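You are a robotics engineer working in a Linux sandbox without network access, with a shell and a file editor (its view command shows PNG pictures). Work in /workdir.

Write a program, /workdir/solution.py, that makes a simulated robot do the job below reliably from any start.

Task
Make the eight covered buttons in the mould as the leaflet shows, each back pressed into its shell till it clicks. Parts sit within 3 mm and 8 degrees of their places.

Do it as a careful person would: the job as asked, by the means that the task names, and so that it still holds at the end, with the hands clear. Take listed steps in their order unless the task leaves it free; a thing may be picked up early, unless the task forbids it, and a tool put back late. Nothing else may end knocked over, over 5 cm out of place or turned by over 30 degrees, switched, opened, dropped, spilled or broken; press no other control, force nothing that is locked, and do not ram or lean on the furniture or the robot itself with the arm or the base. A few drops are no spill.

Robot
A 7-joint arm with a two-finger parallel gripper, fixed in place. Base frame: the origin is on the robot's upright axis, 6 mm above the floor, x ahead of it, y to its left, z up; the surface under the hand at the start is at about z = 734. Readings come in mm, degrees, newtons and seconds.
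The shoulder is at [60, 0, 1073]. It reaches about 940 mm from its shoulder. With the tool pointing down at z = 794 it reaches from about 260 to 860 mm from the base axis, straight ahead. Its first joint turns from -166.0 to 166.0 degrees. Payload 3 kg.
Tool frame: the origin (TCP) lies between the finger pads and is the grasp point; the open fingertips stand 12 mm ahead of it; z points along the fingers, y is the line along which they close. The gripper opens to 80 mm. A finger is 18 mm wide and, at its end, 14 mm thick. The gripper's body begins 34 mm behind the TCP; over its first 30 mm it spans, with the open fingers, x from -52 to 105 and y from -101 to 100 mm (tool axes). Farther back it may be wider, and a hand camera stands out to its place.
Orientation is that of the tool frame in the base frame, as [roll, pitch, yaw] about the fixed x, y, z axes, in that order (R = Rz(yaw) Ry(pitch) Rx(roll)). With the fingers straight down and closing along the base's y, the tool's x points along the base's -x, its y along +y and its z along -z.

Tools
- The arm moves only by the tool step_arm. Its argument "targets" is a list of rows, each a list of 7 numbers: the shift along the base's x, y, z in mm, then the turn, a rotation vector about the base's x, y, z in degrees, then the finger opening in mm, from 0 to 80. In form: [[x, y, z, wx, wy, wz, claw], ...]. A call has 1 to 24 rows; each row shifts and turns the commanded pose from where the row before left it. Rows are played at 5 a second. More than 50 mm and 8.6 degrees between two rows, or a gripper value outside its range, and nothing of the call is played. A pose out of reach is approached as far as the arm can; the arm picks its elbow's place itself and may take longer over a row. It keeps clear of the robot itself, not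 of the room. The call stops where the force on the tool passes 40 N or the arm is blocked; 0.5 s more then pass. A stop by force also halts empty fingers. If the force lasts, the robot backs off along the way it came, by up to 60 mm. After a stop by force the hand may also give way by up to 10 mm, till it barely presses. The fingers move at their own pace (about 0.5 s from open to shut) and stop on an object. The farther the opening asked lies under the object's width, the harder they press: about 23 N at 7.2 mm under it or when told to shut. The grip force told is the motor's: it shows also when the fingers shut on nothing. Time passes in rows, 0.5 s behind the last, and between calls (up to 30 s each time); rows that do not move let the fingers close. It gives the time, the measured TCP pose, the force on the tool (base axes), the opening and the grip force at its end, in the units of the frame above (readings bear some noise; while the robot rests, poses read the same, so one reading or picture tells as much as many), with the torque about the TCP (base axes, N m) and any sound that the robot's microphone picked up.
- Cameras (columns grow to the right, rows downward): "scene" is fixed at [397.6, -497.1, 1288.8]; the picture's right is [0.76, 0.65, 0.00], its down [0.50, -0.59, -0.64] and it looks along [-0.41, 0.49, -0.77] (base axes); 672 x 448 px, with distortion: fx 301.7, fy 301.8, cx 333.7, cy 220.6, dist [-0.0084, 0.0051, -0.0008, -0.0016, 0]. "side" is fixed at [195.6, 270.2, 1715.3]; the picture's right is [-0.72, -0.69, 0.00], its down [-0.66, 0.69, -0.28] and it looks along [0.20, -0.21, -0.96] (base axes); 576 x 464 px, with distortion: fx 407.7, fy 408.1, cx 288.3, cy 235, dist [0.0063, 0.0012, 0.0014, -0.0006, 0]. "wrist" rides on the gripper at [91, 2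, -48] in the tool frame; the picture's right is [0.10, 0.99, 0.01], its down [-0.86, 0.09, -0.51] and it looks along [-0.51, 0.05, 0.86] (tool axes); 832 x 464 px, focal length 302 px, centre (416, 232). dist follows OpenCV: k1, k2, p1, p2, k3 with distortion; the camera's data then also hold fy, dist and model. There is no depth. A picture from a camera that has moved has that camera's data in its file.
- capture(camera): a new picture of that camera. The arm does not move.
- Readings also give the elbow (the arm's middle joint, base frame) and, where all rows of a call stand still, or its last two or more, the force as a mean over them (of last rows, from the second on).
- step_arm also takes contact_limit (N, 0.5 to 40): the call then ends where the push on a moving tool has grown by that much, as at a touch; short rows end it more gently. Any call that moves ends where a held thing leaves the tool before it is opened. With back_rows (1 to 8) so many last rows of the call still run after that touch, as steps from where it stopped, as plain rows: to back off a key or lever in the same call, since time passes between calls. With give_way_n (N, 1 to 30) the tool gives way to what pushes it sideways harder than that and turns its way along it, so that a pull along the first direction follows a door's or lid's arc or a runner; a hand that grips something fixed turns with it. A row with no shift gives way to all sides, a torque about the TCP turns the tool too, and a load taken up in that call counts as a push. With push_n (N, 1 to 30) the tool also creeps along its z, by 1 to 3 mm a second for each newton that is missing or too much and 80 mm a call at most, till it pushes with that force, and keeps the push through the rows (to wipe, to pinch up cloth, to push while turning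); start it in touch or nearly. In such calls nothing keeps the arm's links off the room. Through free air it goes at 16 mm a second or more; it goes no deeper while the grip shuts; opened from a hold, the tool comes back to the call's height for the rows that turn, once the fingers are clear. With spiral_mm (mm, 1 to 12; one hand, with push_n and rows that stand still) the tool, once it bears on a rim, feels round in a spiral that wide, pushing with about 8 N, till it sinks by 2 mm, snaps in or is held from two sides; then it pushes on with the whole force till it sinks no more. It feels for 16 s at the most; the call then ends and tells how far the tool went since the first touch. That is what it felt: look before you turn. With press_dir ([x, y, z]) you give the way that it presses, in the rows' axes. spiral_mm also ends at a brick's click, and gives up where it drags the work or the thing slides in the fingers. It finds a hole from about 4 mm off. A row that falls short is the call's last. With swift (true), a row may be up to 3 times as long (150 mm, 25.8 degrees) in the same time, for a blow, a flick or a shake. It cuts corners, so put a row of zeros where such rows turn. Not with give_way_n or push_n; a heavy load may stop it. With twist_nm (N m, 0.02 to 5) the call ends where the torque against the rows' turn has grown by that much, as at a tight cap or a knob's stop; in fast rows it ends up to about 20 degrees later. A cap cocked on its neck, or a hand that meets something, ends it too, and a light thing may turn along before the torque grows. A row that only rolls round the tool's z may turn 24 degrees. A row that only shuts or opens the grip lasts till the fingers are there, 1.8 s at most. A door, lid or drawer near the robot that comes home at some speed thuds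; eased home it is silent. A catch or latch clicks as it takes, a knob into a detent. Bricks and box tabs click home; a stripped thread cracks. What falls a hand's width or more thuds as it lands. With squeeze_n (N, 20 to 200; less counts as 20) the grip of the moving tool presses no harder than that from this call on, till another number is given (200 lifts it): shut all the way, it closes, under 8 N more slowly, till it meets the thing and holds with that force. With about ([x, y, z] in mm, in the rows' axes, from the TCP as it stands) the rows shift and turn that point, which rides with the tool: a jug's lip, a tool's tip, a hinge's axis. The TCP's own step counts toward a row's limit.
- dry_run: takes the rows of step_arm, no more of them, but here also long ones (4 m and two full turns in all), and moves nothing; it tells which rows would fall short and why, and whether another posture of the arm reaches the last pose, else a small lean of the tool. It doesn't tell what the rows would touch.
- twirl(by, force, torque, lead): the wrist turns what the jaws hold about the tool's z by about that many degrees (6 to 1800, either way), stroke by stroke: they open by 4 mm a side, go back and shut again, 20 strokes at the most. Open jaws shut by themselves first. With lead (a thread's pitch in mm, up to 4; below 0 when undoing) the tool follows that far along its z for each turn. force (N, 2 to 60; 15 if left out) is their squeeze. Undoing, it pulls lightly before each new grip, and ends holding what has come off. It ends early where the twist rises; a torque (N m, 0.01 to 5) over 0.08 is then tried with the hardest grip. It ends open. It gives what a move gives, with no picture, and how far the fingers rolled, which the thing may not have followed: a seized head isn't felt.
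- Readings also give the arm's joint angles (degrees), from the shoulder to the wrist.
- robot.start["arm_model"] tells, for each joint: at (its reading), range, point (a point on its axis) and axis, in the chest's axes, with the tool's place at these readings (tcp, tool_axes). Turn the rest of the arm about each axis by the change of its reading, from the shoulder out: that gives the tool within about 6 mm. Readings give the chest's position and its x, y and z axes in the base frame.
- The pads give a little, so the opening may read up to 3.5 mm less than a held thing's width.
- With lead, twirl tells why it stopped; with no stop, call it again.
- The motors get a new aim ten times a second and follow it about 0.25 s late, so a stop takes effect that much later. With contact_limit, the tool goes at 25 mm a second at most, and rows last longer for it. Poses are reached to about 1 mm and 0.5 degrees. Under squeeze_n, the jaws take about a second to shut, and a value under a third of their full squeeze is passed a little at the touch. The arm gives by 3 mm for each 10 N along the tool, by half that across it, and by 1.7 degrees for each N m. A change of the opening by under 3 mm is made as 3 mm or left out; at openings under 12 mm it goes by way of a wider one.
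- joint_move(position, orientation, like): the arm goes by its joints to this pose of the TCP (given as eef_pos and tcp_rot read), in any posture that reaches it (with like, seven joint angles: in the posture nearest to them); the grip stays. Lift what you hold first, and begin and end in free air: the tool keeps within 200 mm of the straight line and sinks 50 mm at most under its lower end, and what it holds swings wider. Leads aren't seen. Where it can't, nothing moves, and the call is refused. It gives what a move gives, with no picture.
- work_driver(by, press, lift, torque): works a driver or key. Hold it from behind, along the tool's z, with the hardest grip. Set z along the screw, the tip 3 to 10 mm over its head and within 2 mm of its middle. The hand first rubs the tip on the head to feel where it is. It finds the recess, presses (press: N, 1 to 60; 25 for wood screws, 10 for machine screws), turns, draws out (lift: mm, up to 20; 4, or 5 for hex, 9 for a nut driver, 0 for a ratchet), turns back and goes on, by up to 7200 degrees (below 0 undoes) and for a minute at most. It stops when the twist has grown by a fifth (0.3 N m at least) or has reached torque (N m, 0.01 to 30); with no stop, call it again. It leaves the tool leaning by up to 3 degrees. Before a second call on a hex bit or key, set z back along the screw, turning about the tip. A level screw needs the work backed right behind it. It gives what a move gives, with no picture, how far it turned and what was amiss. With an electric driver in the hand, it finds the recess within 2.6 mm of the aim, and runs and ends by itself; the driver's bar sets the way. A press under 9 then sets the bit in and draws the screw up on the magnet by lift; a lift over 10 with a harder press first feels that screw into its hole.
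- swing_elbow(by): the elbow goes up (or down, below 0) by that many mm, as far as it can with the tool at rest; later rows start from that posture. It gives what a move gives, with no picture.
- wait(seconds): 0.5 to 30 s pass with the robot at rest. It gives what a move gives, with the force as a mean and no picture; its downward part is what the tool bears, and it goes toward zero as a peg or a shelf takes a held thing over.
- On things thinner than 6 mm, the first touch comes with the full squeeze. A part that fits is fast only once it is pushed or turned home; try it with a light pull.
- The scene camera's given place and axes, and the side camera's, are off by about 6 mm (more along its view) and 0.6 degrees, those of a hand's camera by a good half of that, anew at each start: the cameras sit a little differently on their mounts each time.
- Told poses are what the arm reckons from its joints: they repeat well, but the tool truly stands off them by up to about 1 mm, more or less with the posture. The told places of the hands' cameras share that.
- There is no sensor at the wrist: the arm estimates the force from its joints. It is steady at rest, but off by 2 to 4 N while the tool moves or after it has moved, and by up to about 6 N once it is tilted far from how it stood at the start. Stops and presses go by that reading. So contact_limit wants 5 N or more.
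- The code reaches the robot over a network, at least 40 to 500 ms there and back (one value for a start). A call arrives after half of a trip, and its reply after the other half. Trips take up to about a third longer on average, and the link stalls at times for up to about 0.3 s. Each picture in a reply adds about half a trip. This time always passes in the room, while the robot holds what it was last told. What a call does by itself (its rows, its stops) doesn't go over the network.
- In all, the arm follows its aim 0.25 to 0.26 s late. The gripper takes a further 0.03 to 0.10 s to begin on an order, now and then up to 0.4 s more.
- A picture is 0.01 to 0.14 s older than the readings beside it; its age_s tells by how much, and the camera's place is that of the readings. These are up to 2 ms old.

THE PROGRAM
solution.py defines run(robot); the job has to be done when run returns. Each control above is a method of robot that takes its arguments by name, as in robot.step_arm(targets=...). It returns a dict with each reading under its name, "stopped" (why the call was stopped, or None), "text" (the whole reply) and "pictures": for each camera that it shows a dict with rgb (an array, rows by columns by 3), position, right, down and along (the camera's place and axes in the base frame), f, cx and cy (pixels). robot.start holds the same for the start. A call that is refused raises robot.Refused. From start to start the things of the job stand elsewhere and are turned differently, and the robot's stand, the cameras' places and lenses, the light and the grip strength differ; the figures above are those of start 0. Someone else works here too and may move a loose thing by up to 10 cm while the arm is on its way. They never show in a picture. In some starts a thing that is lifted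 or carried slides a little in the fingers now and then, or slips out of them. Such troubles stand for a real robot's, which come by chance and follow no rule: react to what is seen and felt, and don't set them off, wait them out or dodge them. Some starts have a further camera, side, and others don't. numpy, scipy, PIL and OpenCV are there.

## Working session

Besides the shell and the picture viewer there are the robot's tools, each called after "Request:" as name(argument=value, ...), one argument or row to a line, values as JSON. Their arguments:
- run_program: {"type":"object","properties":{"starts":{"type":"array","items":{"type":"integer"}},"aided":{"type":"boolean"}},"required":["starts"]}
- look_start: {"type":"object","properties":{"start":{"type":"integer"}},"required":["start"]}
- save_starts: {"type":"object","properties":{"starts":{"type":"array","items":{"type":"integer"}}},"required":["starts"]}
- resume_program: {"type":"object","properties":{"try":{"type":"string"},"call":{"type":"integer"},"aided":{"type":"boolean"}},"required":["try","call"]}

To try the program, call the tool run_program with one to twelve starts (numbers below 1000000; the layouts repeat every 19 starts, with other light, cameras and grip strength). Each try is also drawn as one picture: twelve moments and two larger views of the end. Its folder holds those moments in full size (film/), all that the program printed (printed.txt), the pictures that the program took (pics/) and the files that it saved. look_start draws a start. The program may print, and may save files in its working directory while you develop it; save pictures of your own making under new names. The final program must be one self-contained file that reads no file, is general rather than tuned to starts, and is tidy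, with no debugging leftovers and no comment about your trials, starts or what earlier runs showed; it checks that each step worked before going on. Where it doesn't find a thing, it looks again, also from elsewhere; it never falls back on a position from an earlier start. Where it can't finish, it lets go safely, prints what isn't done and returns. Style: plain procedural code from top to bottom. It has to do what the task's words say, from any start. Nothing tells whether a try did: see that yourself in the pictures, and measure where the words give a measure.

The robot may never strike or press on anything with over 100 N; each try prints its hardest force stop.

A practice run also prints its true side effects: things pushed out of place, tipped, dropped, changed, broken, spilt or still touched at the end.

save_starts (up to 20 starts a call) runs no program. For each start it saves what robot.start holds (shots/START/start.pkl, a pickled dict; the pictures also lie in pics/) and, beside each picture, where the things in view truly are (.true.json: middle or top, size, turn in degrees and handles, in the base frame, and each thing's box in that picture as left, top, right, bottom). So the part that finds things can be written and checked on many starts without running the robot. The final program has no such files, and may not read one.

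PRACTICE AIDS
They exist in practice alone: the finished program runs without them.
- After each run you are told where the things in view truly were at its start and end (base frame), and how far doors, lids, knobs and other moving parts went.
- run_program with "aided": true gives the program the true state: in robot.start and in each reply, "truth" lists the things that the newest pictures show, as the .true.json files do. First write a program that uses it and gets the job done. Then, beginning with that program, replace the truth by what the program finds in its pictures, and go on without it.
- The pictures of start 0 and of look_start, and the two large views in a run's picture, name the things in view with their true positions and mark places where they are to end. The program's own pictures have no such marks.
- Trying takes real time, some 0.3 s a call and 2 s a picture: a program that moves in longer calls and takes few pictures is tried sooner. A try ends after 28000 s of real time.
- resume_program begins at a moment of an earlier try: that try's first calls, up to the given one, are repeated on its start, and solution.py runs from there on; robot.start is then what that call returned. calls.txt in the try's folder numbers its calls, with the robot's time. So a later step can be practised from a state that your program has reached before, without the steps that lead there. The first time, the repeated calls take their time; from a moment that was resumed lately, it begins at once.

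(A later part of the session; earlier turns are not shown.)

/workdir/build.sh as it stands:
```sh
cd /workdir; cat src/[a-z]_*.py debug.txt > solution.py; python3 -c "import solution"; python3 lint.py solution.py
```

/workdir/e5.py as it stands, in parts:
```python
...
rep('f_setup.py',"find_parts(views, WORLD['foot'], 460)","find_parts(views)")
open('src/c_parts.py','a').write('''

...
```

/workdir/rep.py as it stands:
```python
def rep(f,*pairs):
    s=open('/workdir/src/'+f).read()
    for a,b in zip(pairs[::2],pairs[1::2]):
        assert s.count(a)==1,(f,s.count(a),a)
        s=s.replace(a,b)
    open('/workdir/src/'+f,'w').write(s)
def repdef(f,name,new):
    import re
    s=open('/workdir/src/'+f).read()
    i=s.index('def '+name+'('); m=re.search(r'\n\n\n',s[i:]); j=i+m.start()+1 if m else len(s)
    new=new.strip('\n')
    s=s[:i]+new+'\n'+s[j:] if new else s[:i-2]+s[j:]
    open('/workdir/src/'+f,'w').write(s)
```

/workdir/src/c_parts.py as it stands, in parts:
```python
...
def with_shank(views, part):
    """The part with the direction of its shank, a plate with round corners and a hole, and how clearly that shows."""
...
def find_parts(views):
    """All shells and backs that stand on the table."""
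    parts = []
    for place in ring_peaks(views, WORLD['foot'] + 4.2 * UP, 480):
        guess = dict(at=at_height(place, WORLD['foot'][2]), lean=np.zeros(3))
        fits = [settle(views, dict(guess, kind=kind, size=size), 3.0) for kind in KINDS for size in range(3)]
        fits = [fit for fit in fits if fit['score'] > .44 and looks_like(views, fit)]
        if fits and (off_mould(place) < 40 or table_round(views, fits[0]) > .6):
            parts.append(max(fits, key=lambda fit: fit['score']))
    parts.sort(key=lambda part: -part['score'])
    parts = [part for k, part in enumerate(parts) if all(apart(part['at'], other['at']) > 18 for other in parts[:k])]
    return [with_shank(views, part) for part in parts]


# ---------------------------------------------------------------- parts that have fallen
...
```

```bash
cd /workdir && cat src/g_work.py src/z_run.py; cat inject.txt; cat ev.sh; cat lib.py
```

```text
# ---------------------------------------------------------------- keeping track of the parts

def forget(place):
    WORLD['parts'] = [part for part in WORLD['parts'] if apart(part['at'], place) > 14]


def note(part):
    forget(part['at'])
    WORLD['parts'].append(part)


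def such_as(part, parts):
    return [other for other in parts if name_of(other) == name_of(part)]


def missing(part):
    """How many parts like this one are neither in the mould nor known to lie somewhere."""
    return max(COUNT[part['size']] - len(such_as(part, WORLD['parts'] + seated())), 0)


def seen_at_home(views, home):
    fit = settle(views, home, 6.0)
    like = looks_like(views, fit)
    log('in well', name_of(home), fit['at'] - home['at'], round(fit['score'], 2), wrap(with_shank(views, fit)['yaw'] - home['yaw'], 180) * (home['kind'] == 'back'), like, fit.get('dbg'))
    return apart(fit['at'], home['at']) < 2.2 and fit['score'] > .45 and like


def look_round(robot, place):
    """Four pictures of a place, from above it and from three sides; the hand stays short of the leaflet."""
    move(robot, at_height(ARM['at'], WORLD['foot'][2] + 160))
    u, v, _ = np.clip(to_mould(place), (-120, -170, 0), (10, 170, 0))
    views = []
    for du, dv, pitch in ((65, 0, 22), (65, -90, 22), (-25, 0, 16), (65, 90, 22)):
        move(robot, from_mould(u + du, v + dv, 160), WORLD['yaw'], pitch, 80)
        views.append(look(robot))
    move(robot, from_mould(-40, 0, 160), pitch=0)
    rise(robot)
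    return views


def search(robot, part):
    """Looks for a missing part: all over the table, then where it was lost, then on the mould."""
    lack = name_of(part), missing(part)
    if WORLD['in_vain'].count(lack) == len(SURVEY_SHIFTS):
        return
    shift = SURVEY_SHIFTS[WORLD['in_vain'].count(lack)]
    log('SEARCH', name_of(part))
    take_stock(survey(robot, shift))
    rise(robot)
    for place in WORLD['lost'].get(name_of(part), []) + [from_mould(0, -PITCH), from_mould(0, PITCH)]:
        if missing(part) < lack[1]:
            return
        views = look_round(robot, place + shift * heading(WORLD['yaw'] + 45))
        check_shells(views, [well for well in range(8) if apart(at_home('shell', well)['at'], place) < 90])
        if missing(part):
            WORLD['parts'] += find_strays(views, part, place)[:1]
            log(*[('STRAY', name_of(stray), stray['at'], stray['lean'], stray['yaw'], stray['score'], stray.get('shank')) for stray in WORLD['parts'][-1:] if 'views' in stray])
    if missing(part) >= lack[1]:
        WORLD['in_vain'].append(lack)


def check_shells(views, wells):
    for well in wells:
        if WORLD['filled'][well] < 2:
            WORLD['filled'][well] = int(seen_at_home(views, at_home('shell', well)))


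# ---------------------------------------------------------------- handling a part

def holding(part):
    """Whether the fingers hold the part; if not, the place is kept for the search."""
    held = ARM['reading']['opening'] > ARM['claw'] + (3.0 if part['kind'] == 'shell' else 1.2)
    if not held:
        log('LOST', name_of(part))
        ARM['held'] = None
        WORLD['lost'][name_of(part)] = [ARM['at']]
    return held


def approach(robot, part):
    """Hovers over the part and looks till place and grasp agree. Returns both, or None if it isn't there."""
    forget(part['at'])
    for looks in range(5):
        grasp = plan_grasp(robot, part)
        if not grasp:
            return None
        if looks and alike(grasp['pose'], hand_pose()):
            return part, grasp
        if not travel(robot, hovering(grasp['pose'], *grasp['pose'][3:]), grasp['width']):
            break
        view = look(robot)
        part = settle_leaning(part['views'] + [view, view], part) if 'views' in part else with_shank([view], settle([view], part, 7.5))
        log('near', [(name_of(p), p['at'], p['yaw'], p['lean'], round(settle([view], part)['score'], 2), p.get('shank')) for p in [part]])
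        if settle([view], part)['score'] < (.42 if 'views' in part else .49):
            log('GONE')
            break
    WORLD['failed'].append(grasp['pose'])
    return None


def pick(robot, part, grasp):
    """Grips and lifts the part. Returns it with its foot's place and its axis in the tool's frame, or None."""
    at = grasp['pose'][:3]
    move(robot, at_height(at, max(ARM['at'][2], at[2] + 18)), *grasp['pose'][3:], grasp['width'])
    if not (lower(robot, at + 18 * UP) and lower(robot, at, 3.0)):
        grasp['direct'] = False
        move(robot, ARM['at'] + UP)
    if ARM['at'][2] < at[2] + 4:
        move(robot, claw=2 * radius_of(part) - 11 if part['kind'] == 'shell' else 0)
        if holding(part):
            ARM['held'] = dict(part, hang=(part['at'] - ARM['reading']['eef_pos']) @ ARM['axes'] * [1, 0, 1],
                               axis=axes_of(part)[:, 2] @ ARM['axes'])
            rise(robot)
            return ARM['held']
        move(robot, claw=grasp['width'])
    log('MISSED')
    WORLD['failed'].append(grasp['pose'])
    rise(robot)
    return None


def sits_as_gripped(view, part):
    """Whether the held part shows where it was gripped, and so has not slid in the fingers."""
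    expected = ARM['reading']['eef_pos'] + ARM['axes'] @ part['hang']
    shifts = lattice(np.arange(-12, 12, .25), np.arange(-1.5, 1.6, .5))
    score = match([view], dict(part, at=expected), expected + shifts @ ARM['axes'].T)
    log('in hand', name_of(part), shifts[score.argmax()], score.max().round(2), score[abs(shifts[:, 0]) < 1.8].max().round(2), 'hang', part['hang'])
    near = (shifts[:, 0] > (-3.3 if part['kind'] == 'shell' else -2.1)) & (shifts[:, 0] < 1.8)
    return score[near].max() > max(.35, .9 * score.max())


def let_go(robot, part):
    if move(robot, claw=ARM['reading']['opening'] + (8 if part['kind'] == 'shell' else 11))['stopped']:
        move(robot, rest=3)
    ARM['held'] = None
    rise(robot)


def put_down(robot, part):
    """Lowers the held part till it stands on what is below it, and lets go."""
    hang = ARM['axes'] @ part['hang']
    lowest = WORLD['foot'][2] - hang[2]
    lower(robot, at_height(ARM['at'], lowest + 8))
    if holding(part):
        press_down(robot, lowest, 4)
    note(dict(kind=part['kind'], size=part['size'], at=at_height(ARM['at'] + hang, WORLD['foot'][2]), lean=np.zeros(3),
              yaw=hand_pose()[3] + (90 if ARM['reading']['opening'] > 7 else 0), score=1.0))
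    let_go(robot, part)


def set_aside(robot, part):
    """Stands the held part on a roomy spot of the table, where it can be gripped afresh."""
    rise(robot)
    spots = WORLD['foot'] + lattice(np.arange(-200, 101, 10), np.arange(-260, 261, 10)) @ WORLD['axes'].T
    free = [off_mould_and_tabs(spots), room_at(spots) - 85, 190 - abs(apart(spots, SHOULDER) - 480)]
    free = np.min(free + [apart(spots, other['at']) - 20 for other in WORLD['parts']], axis=0)
    now, pitch = hand_pose(), np.clip(np.degrees(np.arctan2(part['axis'][0], -part['axis'][2])), -10, 32)
    for spot in spots[np.argsort(apart(spots, now[:3]) / 100 - np.minimum(free, 50))[:60:4]]:
        hover = hovering(spot, now[3] + bearing(spot) - bearing(now), pitch)
        low = np.r_[spot - (tool_axes(*hover[3:]) @ part['hang'])[2] * UP, hover[3:]]
        if not holding(part) or in_reach(robot, route(hover) + [low]) and travel(robot, hover):
            break
    if holding(part):
        put_down(robot, part)


def bring(robot, home, yaw):
    """Fetches a part and holds it level over its home. Returns it, or None with the hand empty."""
    if missing(home):
        search(robot, home)
    straighten_arm(robot)
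    wanted = such_as(home, WORLD['parts'])
    found = wanted and approach(robot, max(wanted, key=lambda part: ('views' in part, part['score'])))
    part = found and pick(robot, *found)
    if not part:
        return None
    if holding(part) and found[1]['direct'] and (part['kind'] == 'shell' or ARM['reading']['opening'] < 4.8):
        if travel(robot, hovering(home['at'], yaw)) and holding(part) and sits_as_gripped(look(robot), part):
            return part
    log('ASIDE', found[1]['direct'], ARM['reading']['opening'])
    set_aside(robot, part)
    return None


# ---------------------------------------------------------------- the leaflet's steps

def seat_shell(robot, well):
    """One try at laying a shell into this well."""
    home = at_home('shell', well)
    part = bring(robot, home, WORLD['yaw'] + 45)
    if not part:
        return
    lowest = at_height(home['at'] - ARM['axes'] @ part['hang'], home['at'][2] + WELL_DEPTH * WORLD['scale'] + TIP + 1)
    if not (lower(robot, lowest + 15 * UP) and lower(robot, lowest, 1.5)):
        set_aside(robot, part)
        return
    let_go(robot, part)
    WORLD['lost'][name_of(part)] = [home['at']]
    check_shells([look(robot)], [well])


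def seat_back(robot, well):
    """One try at pressing a back into the shell in this well, with its shank along the mould."""
    home = at_home('back', well)
    part = bring(robot, home, home['yaw'])
    if not part:
        return
    seat = home['at'] - ARM['axes'] @ part['hang']
    if lower(robot, seat + 16 * UP) and lower(robot, seat + 6 * UP, 2.0):
        press = press_down(robot, seat[2] - 16, 32)
        log('press', press, seat[2])
        move(robot, at_height(ARM['at'], press['z']), step=3.0)
        if press['clicked']:
            let_go(robot, part)
            WORLD['filled'][well] = 2
            return
    set_aside(robot, part)
    check_shells(look_round(robot, home['at']), [well])


def sits_square(views, home):
    fit = with_shank(views, settle(views, home, 6.0))
    log('square', name_of(home), (fit['at'] - home['at']) @ WORLD['axes'], round(fit['score'], 2), round(wrap(fit['yaw'] - home['yaw'], 180)))
    return apart(fit['at'], home['at']) < 1.3 and abs(wrap(fit['yaw'] - home['yaw'], 180)) < 5


def square_up(robot, home):
    """Pinches a button's shank by its flats, then by its ends, and bears down lightly: that seats a cocked button."""
    log('SQUARE UP')
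    grip = home['at'] + (TIP + 7.5) * UP
    for yaw in (home['yaw'], home['yaw'] - 90):
        if travel(robot, hovering(grip, yaw), 26) and lower(robot, grip, 3.0):
            move(robot, claw=0)
            move(robot, at_height(grip, press_down(robot, grip[2] - 4, 6)['z']), step=3.0)
        let_go(robot, home)


def fill_mould(robot, count):
    """Brings each well up to count parts, the large wells first, and returns pictures of the result."""
    for _ in range(2):
        for well in np.argsort(WORLD['well_sizes'], kind='stable'):
            log('=====', count, well)
            for _ in range(TRIES):
                if WORLD['filled'][well] < count:
                    (seat_shell, seat_back)[WORLD['filled'][well]](robot, well)
        views = look_round(robot, WORLD['foot'])
        check_shells(views, range(8))
        if min(WORLD['filled']) >= count:
            break
    return views


def square_buttons(robot, views):
    """Squares up the finished buttons that don't sit true in these pictures, and returns pictures of the result."""
    askew = [home for home in seated() if home['kind'] == 'back' and not sits_square(views, home)]
    for home in askew:
        square_up(robot, home)
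    return look_round(robot, WORLD['foot']) if askew else views


def report(views):
    """Prints which buttons are not finished, or have clicked but don't show in their places."""
    faults = []
    for well, count in enumerate(WORLD['filled']):
        home = at_home(KINDS[min(count, 1)], well)
        if count < 2 or views and not seen_at_home(views, home):
            state = ('is not in its well', 'is not pressed home', 'clicked, but is not seen in its place')[count]
            faults.append(f"the {name_of(home)} at x {home['at'][0]:.0f}, y {home['at'][1]:.0f} {state}")
    print('Not done: ' + '; '.join(faults) + '.' if faults else 'All eight buttons are made; each back clicked.')


def run(robot):
    ARM.clear()
    WORLD.clear()
    ARM.update(at=np.zeros(3), axes=np.eye(3), claw=80.0, held=None)
    WORLD.update(camera=np.zeros(6), filled=[0] * 8, lost={}, in_vain=[], failed=[])
    take_reading(robot.start)
    if not get_bearings(robot):
        print('Not done: the mould could not be made out, so no button is made.')
        return
    views = []
    try:
        fill_mould(robot, 1)
        views = square_buttons(robot, fill_mould(robot, 2))
    except robot.Refused as reason:
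        print('The robot refused a call:', reason)
        take_reading(ARM['reading'])
        if ARM['held']:
            put_down(robot, ARM['held'])
    rise(robot)
    move(robot, from_mould(20, 0, SURVEY), pitch=8)
    report(views)


_travel, _pick, _bring = travel, pick, bring
INJ = dict(held=False, n=0, last=None)
def pick(robot, part, grasp):
    part = _pick(robot, part, grasp)
    INJ['held'] = bool(part)
    return part
def travel(robot, goal, claw=None):
    rng = INJ.setdefault('rng', np.random.default_rng(int(WORLD['foot'][0] * 100)))
    held, INJ['held'] = INJ['held'], False
    if held and off_mould(goal[:3]) < 0 and INJ['last'] != sum(WORLD['filled']) and rng.random() < .3:
        INJ['last'] = sum(WORLD['filled'])
        spot = goal + np.r_[rng.uniform(0, 50) * heading(rng.uniform(0, 360)), 0, 0]
        way = heading(rng.uniform(0, 360)) * rng.uniform(0, 15)
        _travel(robot, spot - np.r_[way, 0, 0])
        was = ARM['claw']
        move(robot, spot[:3] + way, claw=ARM['reading']['opening'] + 6, step=8)
        move(robot, ARM['at'] + 0 * UP, claw=was)
        log('INJECTED')
        return False
    return _travel(robot, goal, claw)
for s in "$@"; do d=$(ls -d runs/*_start$s | tail -1); echo "== $s $(grep -c 'ASIDE False' $d/log.txt) asides; $(grep -c unreachable $d/log.txt) unreach; $(grep -c ELBOW $d/log.txt) elbow"; grep -E "LOST|STOP|GONE|MISSED|SEARCH|STRAY|ASIDE True|SQUARE|thud|'clicked': False.*\} [0-9]{3}" $d/log.txt | sed "s/{'stops so far[^}]*}//" | cut -c1-170 | head -${N:-8}; done
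import glob as _g
from dev import *
def log(*a,**k):
    if VERB: print(*a)
VERB=True
for _f in sorted(_g.glob('/workdir/src/[a-y]_*.py')): exec(compile(open(_f).read(),_f,'exec'))
np.set_printoptions(precision=2,suppress=True,linewidth=200)
def rundir(st): return sorted(_g.glob(f'/workdir/runs/*_start{st}'))[-1]
def rec(st,k): return pickle.load(open(f'{rundir(st)}/v{k}.pkl','rb'))
def nrec(st): return len(_g.glob(f'{rundir(st)}/v*.pkl'))
def V(st,k):
    d=rec(st,k); v=make_view(dict(d['pic'],rgb=cv2.imdecode(d['pic']['rgb'],1)),d['reading']); v['reading']=d['reading']; v['truth']=d['truth']; return v
def cal_from_log(st):
    import re
    l=[l for l in open(rundir(st)+'/log.txt') if 'touch' in l][0]
    return float(re.search(r"'z': ([\d.]+)",l).group(1))-12
def events(st,word):
    k=0; out=[]
    for l in open(rundir(st)+'/log.txt'):
        if ' picture ' in l: k=int(l.split()[-1])
        elif word in l: out.append((k,l.strip()))
    return out
def LV(st,k):
    WORLD.clear(); WORLD.update(rec(st,k)['world']); return V(st,k)
def crop(v,c,pts=(),k=4,w=400,h=360):
    u=project(v,c); M=np.array([[k,0,w/2-k*u[0]],[0,k,h/2-k*u[1]]])
    im=cv2.warpAffine(v['rgb']*(.75+.25*v['clear'][...,None]),M,(w,h),flags=cv2.INTER_CUBIC); im=np.clip(im,0,255)**.8*255**.2
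    for P,col in pts:
        for p in project(v,P): cv2.circle(im,tuple(np.round(M@np.r_[p,1]).astype(int)),1,col,-1)
    return im
def Rt(v): return Rot.from_euler('xyz',v['reading']['tcp_rot'],degrees=True).as_matrix()
def DV(d,k):
    r=pickle.load(open(f'{d}/v{k}.pkl','rb')); WORLD.clear(); WORLD.update(r['world'])
    v=make_view(dict(r['pic'],rgb=cv2.imdecode(r['pic']['rgb'],1)),r['reading']); v['truth']=r['truth']; v['reading']=r['reading']; return v
```

```bash
cd /workdir && cp -r src src_bak2 && python3 - <<'E'
from rep import *
rep('src/c_parts.py',"""    return [with_shank(views, part) for part in parts]

""","""    parts = [with_shank(views, part) for part in parts]
    return [part for part in parts if part['kind'] == 'shell' or part['shank'] > .18]

""")
E
sh build.sh; cat t13.py; cat t22.py
```

```text
unused globals {'find_overturned'}
from lib import *
import glob,sys,collections
C=collections.Counter()
for d in sorted(glob.glob('runs/*_start*')):
    n=len(glob.glob(d+'/v*.pkl'))
    if n<40 or int(d[5:8])<int(sys.argv[1]): continue
    r=pickle.load(open(f'{d}/v{n-1}.pkl','rb')); WORLD.clear(); WORLD.update(r['world'])
    if not r['truth']: continue
    out=[]
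    for t in r['truth']:
        c=np.array(t['centre'])
        if 'button' in t['name'] and off_mould(c)<0:
            e=min(apart(at_home('shell',w)['at'],c) for w in range(8)); C[t['tilt']]+=1
            if t['tilt']>=3 or e>1.9: out.append((t['name'],t['tilt'],round(e,1)))
    print(d,out)
print(sorted(C.items()))
from lib import *
import time
from multiprocessing import Pool
def one(c):
    d,k,t=c; out=''; ims=[]
    views=[DV(d,k+j) for j in range(1,7)]; P=find_parts(views)
    views=[DV(d,k+j) for j in range(7,11)]; WORLD['parts']=P; c=np.array(t['centre']); part=dict(kind='back',size=SIZES.index(t['name'].split()[0])); t0=time.time()
    near=[(name_of(p),round(p['score'],2),round(p['shank'],2)) for p in P if apart(p['at'],c)<20]
    fits=find_overturned(views,part,c+[20,-30,0])
    out+=f"{d[-3:]} {near} {time.time()-t0:.0f}s "+'; '.join(f"{f['score']:.2f} {table_round(views,f):.2f} "+(f"e{(on_part(f,7.25*UP)-c).round(1)} {wrap(f['yaw']+90-t['yaw'],180)}" if apart(f['at'],c)<20 else str(to_mould(f['at'])[:2].round())) for f in fits[:4])+'\n'
    return out
if __name__=='__main__':
    np.set_printoptions(legacy='1.25'); cv2.setNumThreads(1); ims=[]
    with Pool(2) as p:
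        for o in p.imap(one,pickle.load(open('ud.pkl','rb'))): print(o,end='',flush=True)Traceback (most recent call last):
  File "<stdin>", line 2, in <module>
  File "/workdir/rep.py", line 2, in rep
    s=open('/workdir/src/'+f).read()
      ~~~~^^^^^^^^^^^^^^^^^^^
FileNotFoundError: [Errno 2] No such file or directory: '/workdir/src/src/c_parts.py'
```

Request:
run_program(
  starts=[135,141,142,143,144,145],
  aided=true,
)

```text
start 135: the program ran to its end; ended at 759 s after 468 calls; force stops 0; side effects: none; picture: runs/021_start135/film.png
truly, at the start (base frame, mm): large button shell middle [429.0, -124.0, 751.0], turned -122.0 degrees; medium button shell middle [307.0, -538.0, 751.0], turned -100.0 degrees; large button shell middle [538.0, -59.0, 751.0], turned -116.0 degrees; small button shell middle [304.0, -107.0, 751.0], turned -168.0 degrees; medium button shell middle [545.0, -261.0, 751.0], turned -107.0 degrees; small button shell middle [601.0, -67.0, 751.0], turned 44.0 degrees; medium button shell middle [695.0, -104.0, 751.0], turned -161.0 degrees; large button shell middle [586.0, -220.0, 751.0], turned -84.0 degrees; large button back middle [392.0, 15.0, 753.0], turned -107.0 degrees; medium button back middle [419.0, -461.0, 753.0], turned -34.0 degrees; large button back middle [221.0, -341.0, 753.0], turned 54.0 degrees; small button back middle [266.0, -517.0, 753.0], turned -127.0 degrees; medium button back middle [186.0, -386.0, 753.0], turned 56.0 degrees; small button back middle [125.0, -448.0, 753.0], turned -58.0 degrees; medium button back middle [301.0, -165.0, 753.0], turned -161.0 degrees; large button back middle [283.0, -429.0, 753.0], turned -80.0 degrees
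truly, at the end (base frame, mm): large button shell middle [412.0, -333.0, 764.0], turned -145.0 degrees; medium button shell middle [370.0, -299.0, 764.0], turned 55.0 degrees; large button shell middle [336.0, -342.0, 764.0], turned -149.0 degrees; small button shell middle [404.0, -257.0, 764.0], turned 93.0 degrees; medium button shell middle [445.0, -290.0, 764.0], turned -66.0 degrees; small button shell middle [378.0, -375.0, 764.0], turned 11.0 degrees; medium button shell middle [437.0, -216.0, 764.0], turned 131.0 degrees; large button shell middle [479.0, -249.0, 764.0], turned -41.0 degrees; large button back middle [479.0, -249.0, 772.0], turned -128.0 degrees; medium button back middle [445.0, -290.0, 772.0], turned 51.0 degrees; large button back middle [336.0, -342.0, 772.0], turned 52.0 degrees; small button back middle [378.0, -375.0, 772.0], turned 52.0 degrees; medium button back middle [370.0, -299.0, 772.0], turned 52.0 degrees; small button back middle [404.0, -257.0, 772.0], turned 52.0 degrees; medium button back middle [437.0, -216.0, 772.0], turned -128.0 degrees; large button back middle [412.0, -333.0, 772.0], turned 51.0 degrees
All eight buttons are made; each back clicked.

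start 141: the program ran to its end; ended at 715 s after 467 calls; force stops 1, the hardest at 40 N; side effects: none; picture: runs/021_start141/film.png
truly, at the start (base frame, mm): large button shell middle [448.0, 309.0, 749.0], turned -66.0 degrees; medium button shell middle [518.0, 265.0, 749.0], turned -104.0 degrees; large button shell middle [372.0, 322.0, 749.0], turned -107.0 degrees; small button shell middle [289.0, 226.0, 749.0], turned -102.0 degrees; medium button shell middle [503.0, 314.0, 749.0], turned -130.0 degrees; small button shell middle [330.0, 217.0, 749.0], turned 121.0 degrees; medium button shell middle [281.0, 325.0, 749.0], turned -85.0 degrees; large button shell middle [573.0, 321.0, 749.0], turned 7.0 degrees; large button back middle [359.0, -17.0, 751.0], turned 3.0 degrees; medium button back middle [301.0, -114.0, 751.0], turned -61.0 degrees; large button back middle [245.0, 363.0, 751.0], turned -172.0 degrees; small button back middle [263.0, -24.0, 751.0], turned 158.0 degrees; medium button back middle [552.0, -32.0, 751.0], turned 22.0 degrees; small button back middle [471.0, -57.0, 751.0], turned 16.0 degrees; medium button back middle [516.0, -204.0, 751.0], turned -140.0 degrees; large button back middle [345.0, -156.0, 751.0], turned -8.0 degrees
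truly, at the end (base frame, mm): large button shell middle [454.0, 209.0, 762.0], turned -71.0 degrees; medium button shell middle [411.0, 94.0, 762.0], turned -29.0 degrees; large button shell middle [416.0, 41.0, 762.0], turned -141.0 degrees; small button shell middle [471.0, 45.0, 762.0], turned 144.0 degrees; medium button shell middle [401.0, 203.0, 762.0], turned -105.0 degrees; small button shell middle [405.0, 149.0, 762.0], turned 36.0 degrees; medium button shell middle [460.0, 154.0, 762.0], turned 160.0 degrees; large button shell middle [465.0, 100.0, 762.0], turned 58.0 degrees; large button back middle [454.0, 209.0, 771.0], turned 96.0 degrees; medium button back middle [411.0, 94.0, 771.0], turned 96.0 degrees; large button back middle [465.0, 100.0, 771.0], turned 96.0 degrees; small button back middle [405.0, 149.0, 771.0], turned -84.0 degrees; medium button back middle [401.0, 203.0, 771.0], turned 96.0 degrees; small button back middle [471.0, 45.0, 771.0], turned 96.0 degrees; medium button back middle [460.0, 154.0, 771.0], turned -84.0 degrees; large button back middle [416.0, 41.0, 771.0], turned 96.0 degrees
All eight buttons are made; each back clicked.

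start 142: the program ran to its end; ended at 627 s after 455 calls; force stops 0; side effects: none; picture: runs/021_start142/film.png
truly, at the start (base frame, mm): large button shell middle [689.0, -180.0, 750.0], turned -95.0 degrees; medium button shell middle [597.0, 164.0, 750.0], turned -37.0 degrees; large button shell middle [490.0, 103.0, 750.0], turned -69.0 degrees; small button shell middle [801.0, 128.0, 750.0], turned -85.0 degrees; medium button shell middle [447.0, 280.0, 750.0], turned -113.0 degrees; small button shell middle [451.0, -31.0, 750.0], turned 175.0 degrees; medium button shell middle [662.0, 324.0, 750.0], turned -56.0 degrees; large button shell middle [740.0, -57.0, 750.0], turned -89.0 degrees; large button back middle [550.0, -3.0, 751.0], turned 37.0 degrees; medium button back middle [761.0, -152.0, 751.0], turned 7.0 degrees; large button back middle [498.0, 266.0, 751.0], turned -24.0 degrees; small button back middle [618.0, -234.0, 751.0], turned -22.0 degrees; medium button back middle [461.0, -146.0, 751.0], turned -137.0 degrees; small button back middle [444.0, 46.0, 751.0], turned 157.0 degrees; medium button back middle [756.0, 248.0, 751.0], turned 148.0 degrees; large button back middle [515.0, -75.0, 751.0], turned -61.0 degrees
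truly, at the end (base frame, mm): large button shell middle [657.0, 95.0, 764.0], turned -77.0 degrees; medium button shell middle [599.0, 92.0, 764.0], turned -69.0 degrees; large button shell middle [664.0, -22.0, 764.0], turned 174.0 degrees; small button shell middle [667.0, -80.0, 764.0], turned -36.0 degrees; medium button shell middle [660.0, 36.0, 764.0], turned -176.0 degrees; small button shell middle [603.0, 33.0, 764.0], turned 39.0 degrees; medium button shell middle [606.0, -26.0, 764.0], turned -68.0 degrees; large button shell middle [609.0, -84.0, 764.0], turned -68.0 degrees; large button back middle [657.0, 95.0, 772.0], turned 93.0 degrees; medium button back middle [599.0, 92.0, 772.0], turned 93.0 degrees; large button back middle [609.0, -84.0, 772.0], turned -86.0 degrees; small button back middle [667.0, -80.0, 772.0], turned 93.0 degrees; medium button back middle [606.0, -26.0, 772.0], turned 94.0 degrees; small button back middle [603.0, 33.0, 772.0], turned 93.0 degrees; medium button back middle [660.0, 36.0, 772.0], turned -87.0 degrees; large button back middle [664.0, -22.0, 772.0], turned -87.0 degrees
All eight buttons are made; each back clicked.

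start 143: the program ran to its end; ended at 707 s after 477 calls; force stops 0; side effects: none; picture: runs/021_start143/film.png
truly, at the start (base frame, mm): large button shell middle [163.0, 487.0, 753.0], turned -16.0 degrees; medium button shell middle [192.0, 757.0, 753.0], turned -100.0 degrees; large button shell middle [131.0, 695.0, 753.0], turned -56.0 degrees; small button shell middle [182.0, 571.0, 753.0], turned -73.0 degrees; medium button shell middle [336.0, 644.0, 753.0], turned -17.0 degrees; small button shell middle [275.0, 784.0, 753.0], turned -70.0 degrees; medium button shell middle [235.0, 539.0, 753.0], turned -63.0 degrees; large button shell middle [108.0, 559.0, 753.0], turned -65.0 degrees; large button back middle [240.0, 396.0, 755.0], turned -72.0 degrees; medium button back middle [314.0, 395.0, 755.0], turned 27.0 degrees; large button back middle [346.0, 272.0, 755.0], turned 179.0 degrees; small button back middle [458.0, 318.0, 755.0], turned 61.0 degrees; medium button back middle [533.0, 401.0, 755.0], turned 153.0 degrees; small button back middle [473.0, 231.0, 755.0], turned -112.0 degrees; medium button back middle [622.0, 353.0, 755.0], turned 98.0 degrees; large button back middle [591.0, 434.0, 755.0], turned -24.0 degrees
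truly, at the end (base frame, mm): large button shell middle [425.0, 494.0, 768.0], turned -149.0 degrees; medium button shell middle [376.0, 457.0, 768.0], turned -173.0 degrees; large button shell middle [349.0, 593.0, 768.0], turned -98.0 degrees; small button shell middle [337.0, 506.0, 768.0], turned -114.0 degrees; medium button shell middle [300.0, 555.0, 768.0], turned -45.0 degrees; small button shell middle [462.0, 446.0, 768.0], turned -96.0 degrees; medium button shell middle [387.0, 545.0, 768.0], turned -154.0 degrees; large button shell middle [413.0, 408.0, 768.0], turned 162.0 degrees; large button back middle [413.0, 408.0, 778.0], turned -52.0 degrees; medium button back middle [376.0, 457.0, 778.0], turned -53.0 degrees; large button back middle [425.0, 494.0, 778.0], turned 127.0 degrees; small button back middle [337.0, 506.0, 778.0], turned 128.0 degrees; medium button back middle [300.0, 555.0, 778.0], turned 128.0 degrees; small button back middle [462.0, 446.0, 778.0], turned -52.0 degrees; medium button back middle [387.0, 545.0, 778.0], turned -52.0 degrees; large button back middle [349.0, 593.0, 778.0], turned -52.0 degrees
All eight buttons are made; each back clicked.

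start 144: the program ran to its end; ended at 790 s after 463 calls; force stops 0; side effects: none; picture: runs/021_start144/film.png
truly, at the start (base frame, mm): large button shell middle [401.0, 374.0, 754.0], turned -53.0 degrees; medium button shell middle [632.0, 625.0, 754.0], turned -69.0 degrees; large button shell middle [401.0, 496.0, 754.0], turned -59.0 degrees; small button shell middle [515.0, 566.0, 754.0], turned -66.0 degrees; medium button shell middle [650.0, 446.0, 754.0], turned 66.0 degrees; small button shell middle [468.0, 103.0, 754.0], turned -144.0 degrees; medium button shell middle [607.0, 503.0, 754.0], turned -96.0 degrees; large button shell middle [483.0, 436.0, 754.0], turned -164.0 degrees; large button back middle [655.0, -21.0, 755.0], turned 93.0 degrees; medium button back middle [653.0, 119.0, 755.0], turned -154.0 degrees; large button back middle [466.0, 193.0, 755.0], turned -85.0 degrees; small button back middle [440.0, 31.0, 755.0], turned -18.0 degrees; medium button back middle [568.0, 58.0, 755.0], turned -87.0 degrees; small button back middle [448.0, 577.0, 755.0], turned 53.0 degrees; medium button back middle [749.0, 154.0, 755.0], turned -50.0 degrees; large button back middle [760.0, 105.0, 755.0], turned 85.0 degrees
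truly, at the end (base frame, mm): large button shell middle [621.0, 278.0, 769.0], turned -179.0 degrees; medium button shell middle [560.0, 263.0, 769.0], turned -100.0 degrees; large button shell middle [575.0, 203.0, 769.0], turned -170.0 degrees; small button shell middle [545.0, 325.0, 769.0], turned -102.0 degrees; medium button shell middle [530.0, 386.0, 769.0], turned 95.0 degrees; small button shell middle [636.0, 218.0, 769.0], turned 86.0 degrees; medium button shell middle [606.0, 339.0, 769.0], turned -77.0 degrees; large button shell middle [591.0, 401.0, 769.0], turned 160.0 degrees; large button back middle [591.0, 401.0, 778.0], turned -76.0 degrees; medium button back middle [560.0, 263.0, 778.0], turned -76.0 degrees; large button back middle [621.0, 278.0, 778.0], turned -76.0 degrees; small button back middle [545.0, 325.0, 778.0], turned -76.0 degrees; medium button back middle [606.0, 339.0, 778.0], turned -76.0 degrees; small button back middle [636.0, 218.0, 778.0], turned 104.0 degrees; medium button back middle [530.0, 386.0, 778.0], turned 104.0 degrees; large button back middle [575.0, 203.0, 778.0], turned 104.0 degrees
All eight buttons are made; each back clicked.

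start 145: the program ran to its end; ended at 676 s after 491 calls; force stops 0; side effects: none; picture: runs/021_start145/film.png
truly, at the start (base frame, mm): large button shell middle [425.0, 75.0, 754.0], turned -120.0 degrees; medium button shell middle [660.0, -32.0, 754.0], turned -142.0 degrees; large button shell middle [550.0, -96.0, 754.0], turned -87.0 degrees; small button shell middle [489.0, 17.0, 754.0], turned -127.0 degrees; medium button shell middle [206.0, -453.0, 754.0], turned -115.0 degrees; small button shell middle [205.0, -334.0, 754.0], turned 34.0 degrees; medium button shell middle [328.0, -404.0, 754.0], turned -151.0 degrees; large button shell middle [437.0, -443.0, 754.0], turned -93.0 degrees; large button back middle [242.0, -294.0, 756.0], turned -126.0 degrees; medium button back middle [365.0, -1.0, 756.0], turned -93.0 degrees; large button back middle [621.0, -124.0, 756.0], turned 116.0 degrees; small button back middle [137.0, -344.0, 756.0], turned -3.0 degrees; medium button back middle [608.0, 27.0, 756.0], turned -67.0 degrees; small button back middle [323.0, -545.0, 756.0], turned -105.0 degrees; medium button back middle [437.0, -75.0, 756.0], turned -139.0 degrees; large button back middle [496.0, -349.0, 756.0], turned -63.0 degrees
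truly, at the end (base frame, mm): large button shell middle [501.0, -169.0, 769.0], turned 114.0 degrees; medium button shell middle [383.0, -244.0, 769.0], turned -82.0 degrees; large button shell middle [350.0, -299.0, 769.0], turned -78.0 degrees; small button shell middle [404.0, -330.0, 769.0], turned -159.0 degrees; medium button shell middle [469.0, -223.0, 769.0], turned 3.0 degrees; small button shell middle [415.0, -190.0, 769.0], turned 27.0 degrees; medium button shell middle [447.0, -137.0, 769.0], turned -132.0 degrees; large button shell middle [437.0, -276.0, 769.0], turned -50.0 degrees; large button back middle [350.0, -299.0, 779.0], turned -121.0 degrees; medium button back middle [447.0, -137.0, 779.0], turned -121.0 degrees; large button back middle [501.0, -169.0, 779.0], turned -121.0 degrees; small button back middle [415.0, -190.0, 779.0], turned -121.0 degrees; medium button back middle [469.0, -223.0, 779.0], turned -121.0 degrees; small button back middle [404.0, -330.0, 779.0], turned 59.0 degrees; medium button back middle [383.0, -244.0, 779.0], turned -121.0 degrees; large button back middle [437.0, -276.0, 779.0], turned 59.0 degrees
All eight buttons are made; each back clicked.
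```

```bash
cd /workdir && python3 - <<'E'
from rep import *
rep('c_parts.py',"""    return [with_shank(views, part) for part in parts]

""","""    parts = [with_shank(views, part) for part in parts]
    return [part for part in parts if part['kind'] == 'shell' or part['shank'] > .18]

""")
E
sh build.sh; N=14 sh ev.sh 135 141 142 143 144 145; python3 t13.py 21
```

```text
unused globals {'find_overturned'}
== 135 4 asides; 0 unreach; 1 elbow
== 141 4 asides; 0 unreach; 1 elbow
52    move [435.5 124.1 773.7  50.6  -0. ] 0.0 e [-0.1 -0.4  1.5] [0.2, -1.5, 1.2] 0.0  STOP stopped in row 3: the force on the tool passed its limit at 40 N (the reading
== 142 1 asides; 0 unreach; 0 elbow
141    move [605.1 -24.6 812.1  48.3   0. ] 21.0 e [-68.3 131.5   0.4] [1.1, 0.7, -1.8] 21.5 {'stopped in row 10': 'the held thing left the tool; the commanded pose is no
141 ASIDE True 21.5
142 LOST medium shell
142 LOST medium shell
142 SEARCH medium shell
184    move [605.1 -24.6 812.1  48.3   0. ] 21.0 e [ 39.7 247.4  -0.3] [0.7, 0.1, -1.6] 21.5 {'stopped in row 5': 'the held thing left the tool; the commanded pose is now
184 ASIDE True 21.5
184 LOST medium shell
184 LOST medium shell
184 SEARCH medium shell
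== 143 3 asides; 20 unreach; 0 elbow
== 144 3 asides; 10 unreach; 1 elbow
== 145 3 asides; 0 unreach; 1 elbow
150 SEARCH medium shell
201    move [ 382.5 -244.3  782.7   13.9    0.1] 23.7 e [ 0.2 -0.5  6.4] [0.9, 0.3, 0.3] 30.5 {'stopped in row 8': "the force on the tool changed by as much as was asked;
runs/021_start135 []
runs/021_start141 []
runs/021_start142 []
runs/021_start143 []
runs/021_start144 []
runs/021_start145 []
[(0, 96)]
```

View /workdir/runs/021_start141/film.png

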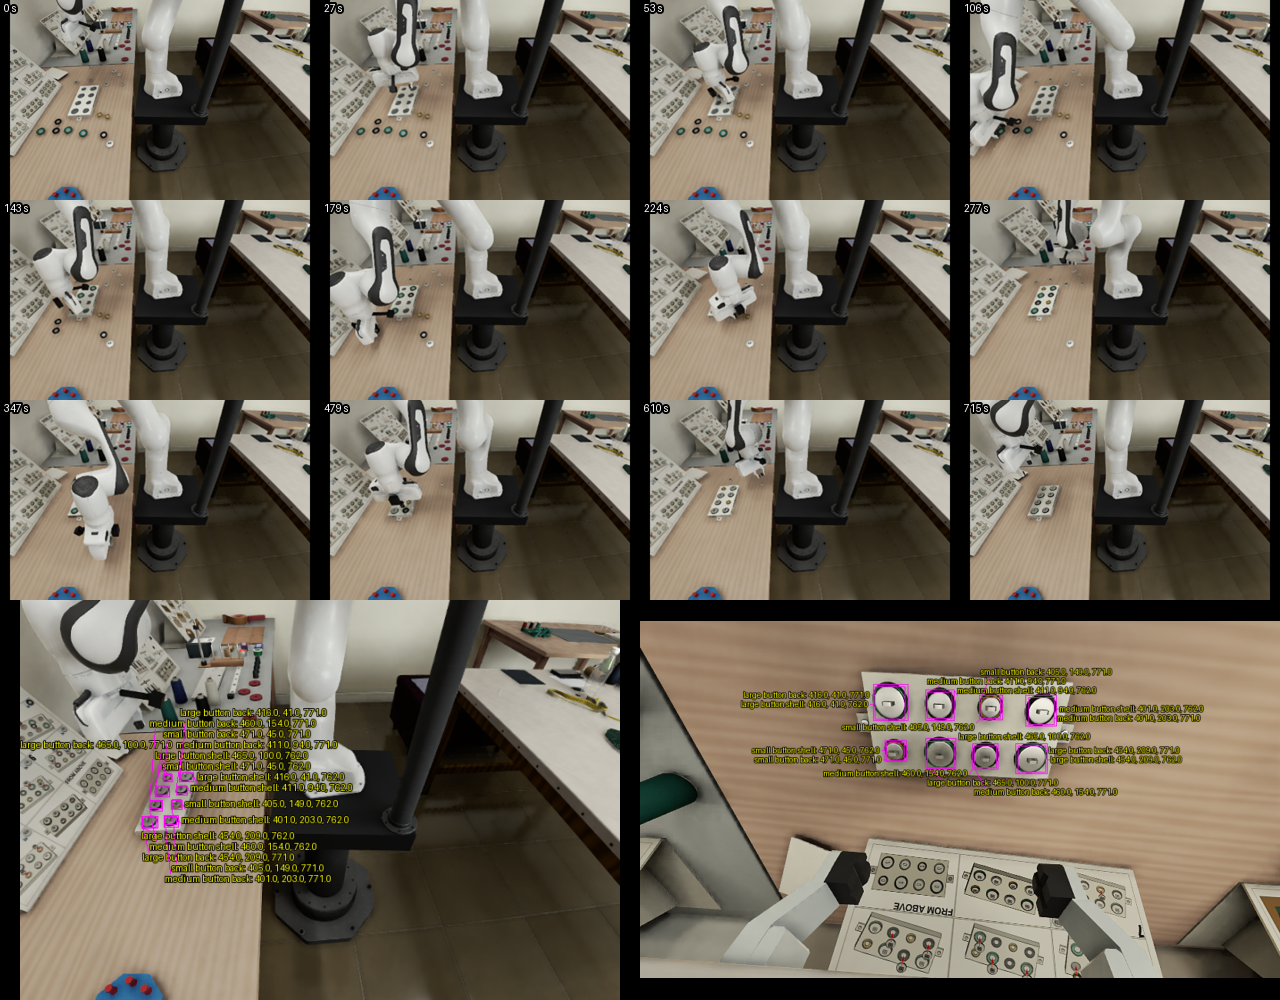

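```bash
cd /workdir && grep -n -B8 -A8 "STOP" runs/021_start141/log.txt | cut -c1-260; echo; grep -n -B8 -A14 "STOP" runs/021_start145/log.txt | cut -c1-300
```

```text
26-38    picture 11
27-38 calibration [ -1.58   1.32  -4.31   0.04   0.34  -0.23 435.54 124.13 763.73   5.6    0.94   0.01  -0.07   0.09] 2964 0.15
28-43    move [435.5 124.1 815.7  50.6   0. ] 0.0 e [ 0.3  0.3 -0.1] [0.2, -0.6, 0.0] 0.0  
29-45    move [435.5 124.1 781.7  50.6  -0. ] 0.0 e [-0.4  0.1  0.1] [0.2, 0.5, -0.3] 0.0  
30-46    move [435.5 124.1 781.7  50.6  -0. ] 0.0 e [-0.4  0.1  0.2] [0.2, 0.4, -0.2] 0.0  
31-48    move [435.5 124.1 779.7  50.6  -0. ] 0.0 e [-0.3  0.  -0.2] [0.6, -0.3, 0.5] 0.0  
32-49    move [435.5 124.1 777.7  50.6  -0. ] 0.0 e [-0.1 -0.1  0.5] [1.0, -0.4, 0.4] 0.0  
33-51    move [435.5 124.1 775.7  50.6  -0. ] 0.0 e [-0.2 -0.2 -0. ] [0.2, -0.2, 0.4] 0.0  
34:52    move [435.5 124.1 773.7  50.6  -0. ] 0.0 e [-0.1 -0.4  1.5] [0.2, -1.5, 1.2] 0.0 {'stops so far': '1, the hardest at 40 N', 'stopped in row 3': 'the force on the tool passed its limit at 40 N (the readings are from after the stop); the commanded pose 
35-53    move [435.4 123.7 773.2  50.5  -0.2] 0.0 e [0. 0. 2.] [-0.7, -1.5, 6.6] 0.1 {'stops so far': '1, the hardest at 40 N'} 
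36-53 pushed 6.8
37-54    move [435.4 123.7 812.9  50.5  -0.2] 0.0 e [-0.2 -0.1  0.1] [1.1, 0.7, -1.2] 0.0 {'stops so far': '1, the hardest at 40 N'} 
38-54 touch {'z': 775.2, 'firm': True, 'clicked': False} -0.5343410895094394
39-54 calibration [ -1.55   0.96  -3.91   0.02   0.34  -0.23 435.53 124.13 763.2    5.6    0.94   0.01  -0.08   0.11] 2965 0.16
40-54 stock shell 1 [518.48 265.23 744.39] [ 96. 132.   0.] 0.0 0.83 [7.15 0.95 0.09 1.  ]
41-54 stock shell 1 [503.48 314.08 744.39] [ 86. 182.   0.] 0.0 0.82 [6.74 0.96 0.1  1.  ]
42-54 stock shell 1 [280.68 325.38 744.39] [-134.  215.    0.] 0.0 0.82 [6.91 0.91 0.14 1.  ]

190-190    move [ 328.2 -403.4  782.5   -5.     0. ] 42.7 e [-0.1  0.1  0.4] [0.9, -0.1, -1.0] 42.9  
191-192    move [ 328.2 -403.4  764.5   -5.     0. ] 42.7 e [ 0.1 -0.  -0.3] [0.1, 0.5, -0.8] 42.9  
192-194    move [ 328.2 -403.4  764.6   -5.     0. ] 23.7 e [ 0.1 -0.1 -0.4] [0.2, 0.4, -0.9] 30.5  
193-195    move [ 328.2 -403.4  816.    -5.     0. ] 23.7 e [-0.5  0.2 -0. ] [0.9, -0.5, -2.4] 30.5  
194-197    move [ 382.4 -244.4  816.    14.     0. ] 23.7 e [-0.   0.3 -0.1] [0.4, -1.2, -1.7] 30.5  
195-197    picture 35
196-197 in hand medium shell [-0.25  0.    0.  ] 0.56 0.56 hang [ 0.08  0.   16.17]
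197-199    move [ 382.5 -244.3  797.7   13.9    0.1] 23.7 e [0.4 0.1 0.1] [0.8, -0.4, 0.3] 30.5  
198:201    move [ 382.5 -244.3  782.7   13.9    0.1] 23.7 e [ 0.2 -0.5  6.4] [0.9, 0.3, 0.3] 30.5 {'stopped in row 8': "the force on the tool changed by as much as was asked; the commanded pose now lies on the row's line, as far along as the tool got"} STOP stopped in row 8: the force on the tool ch
199-202    move [ 382.7 -244.8  816.    13.8    0.1] 23.7 e [-0.9  0.6  0.2] [0.6, -0.7, -2.5] 30.5  
200-204    move [ 290.  -362.2  816.    -4.9    0. ] 23.7 e [-0.8 -0.1 -0. ] [0.1, 1.4, -0.9] 30.5  
201-206    move [ 289.8 -362.2  772.2   -4.9   -0. ] 23.7 e [ 0.3  0.4 -0. ] [0.9, -0.5, -2.3] 30.5  
202-207    move [ 289.8 -362.2  772.2   -4.9   -0. ] 23.7 e [0.3 0.4 0.1] [1.0, -0.5, -2.4] 30.5  
203-209    move [ 289.8 -362.2  770.2   -4.9   -0. ] 23.7 e [0.3 0.4 0.3] [1.2, -0.5, -1.8] 30.5  
204-210    move [ 289.8 -362.2  768.2   -4.9   -0. ] 23.7 e [ 0.3  0.5 -0.3] [0.1, -0.3, -1.3] 30.5  
205-212    move [ 289.8 -362.2  766.2   -4.9   -0. ] 23.7 e [0.1 0.4 0.3] [-0.3, -0.2, -0.6] 30.5  
206-213    move [ 289.8 -362.2  764.2   -4.9   -0. ] 23.7 e [-0.1  0.4  0.2] [0.0, -0.6, -0.4] 30.5  
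207-213 pushed 2.0
208-214    move [ 289.8 -362.2  764.2   -4.9   -0. ] 38.5 e [-0.1  0.4  0.1] [0.0, -0.8, -0.7] 38.6  
209-215    move [ 289.8 -362.2  816.    -4.9   -0. ] 38.5 e [-0.3  0.5 -0.3] [0.3, 1.0, -2.0] 38.6  
210-215 ===== 1 3
211-215 plan {'pose': array([ 289.7, -362.2,  764.5,  355.1,    0. ]), 'width': 42.7, 'direct': True, 'cost': -20.0, 'gap': 15.9, 'room': 66.2}
212-217    move [ 289.7 -362.2  816.   355.1    0. ] 42.7 e [ 0.1  0.4 -0.4] [0.1, 1.0, -1.9] 42.4  
```

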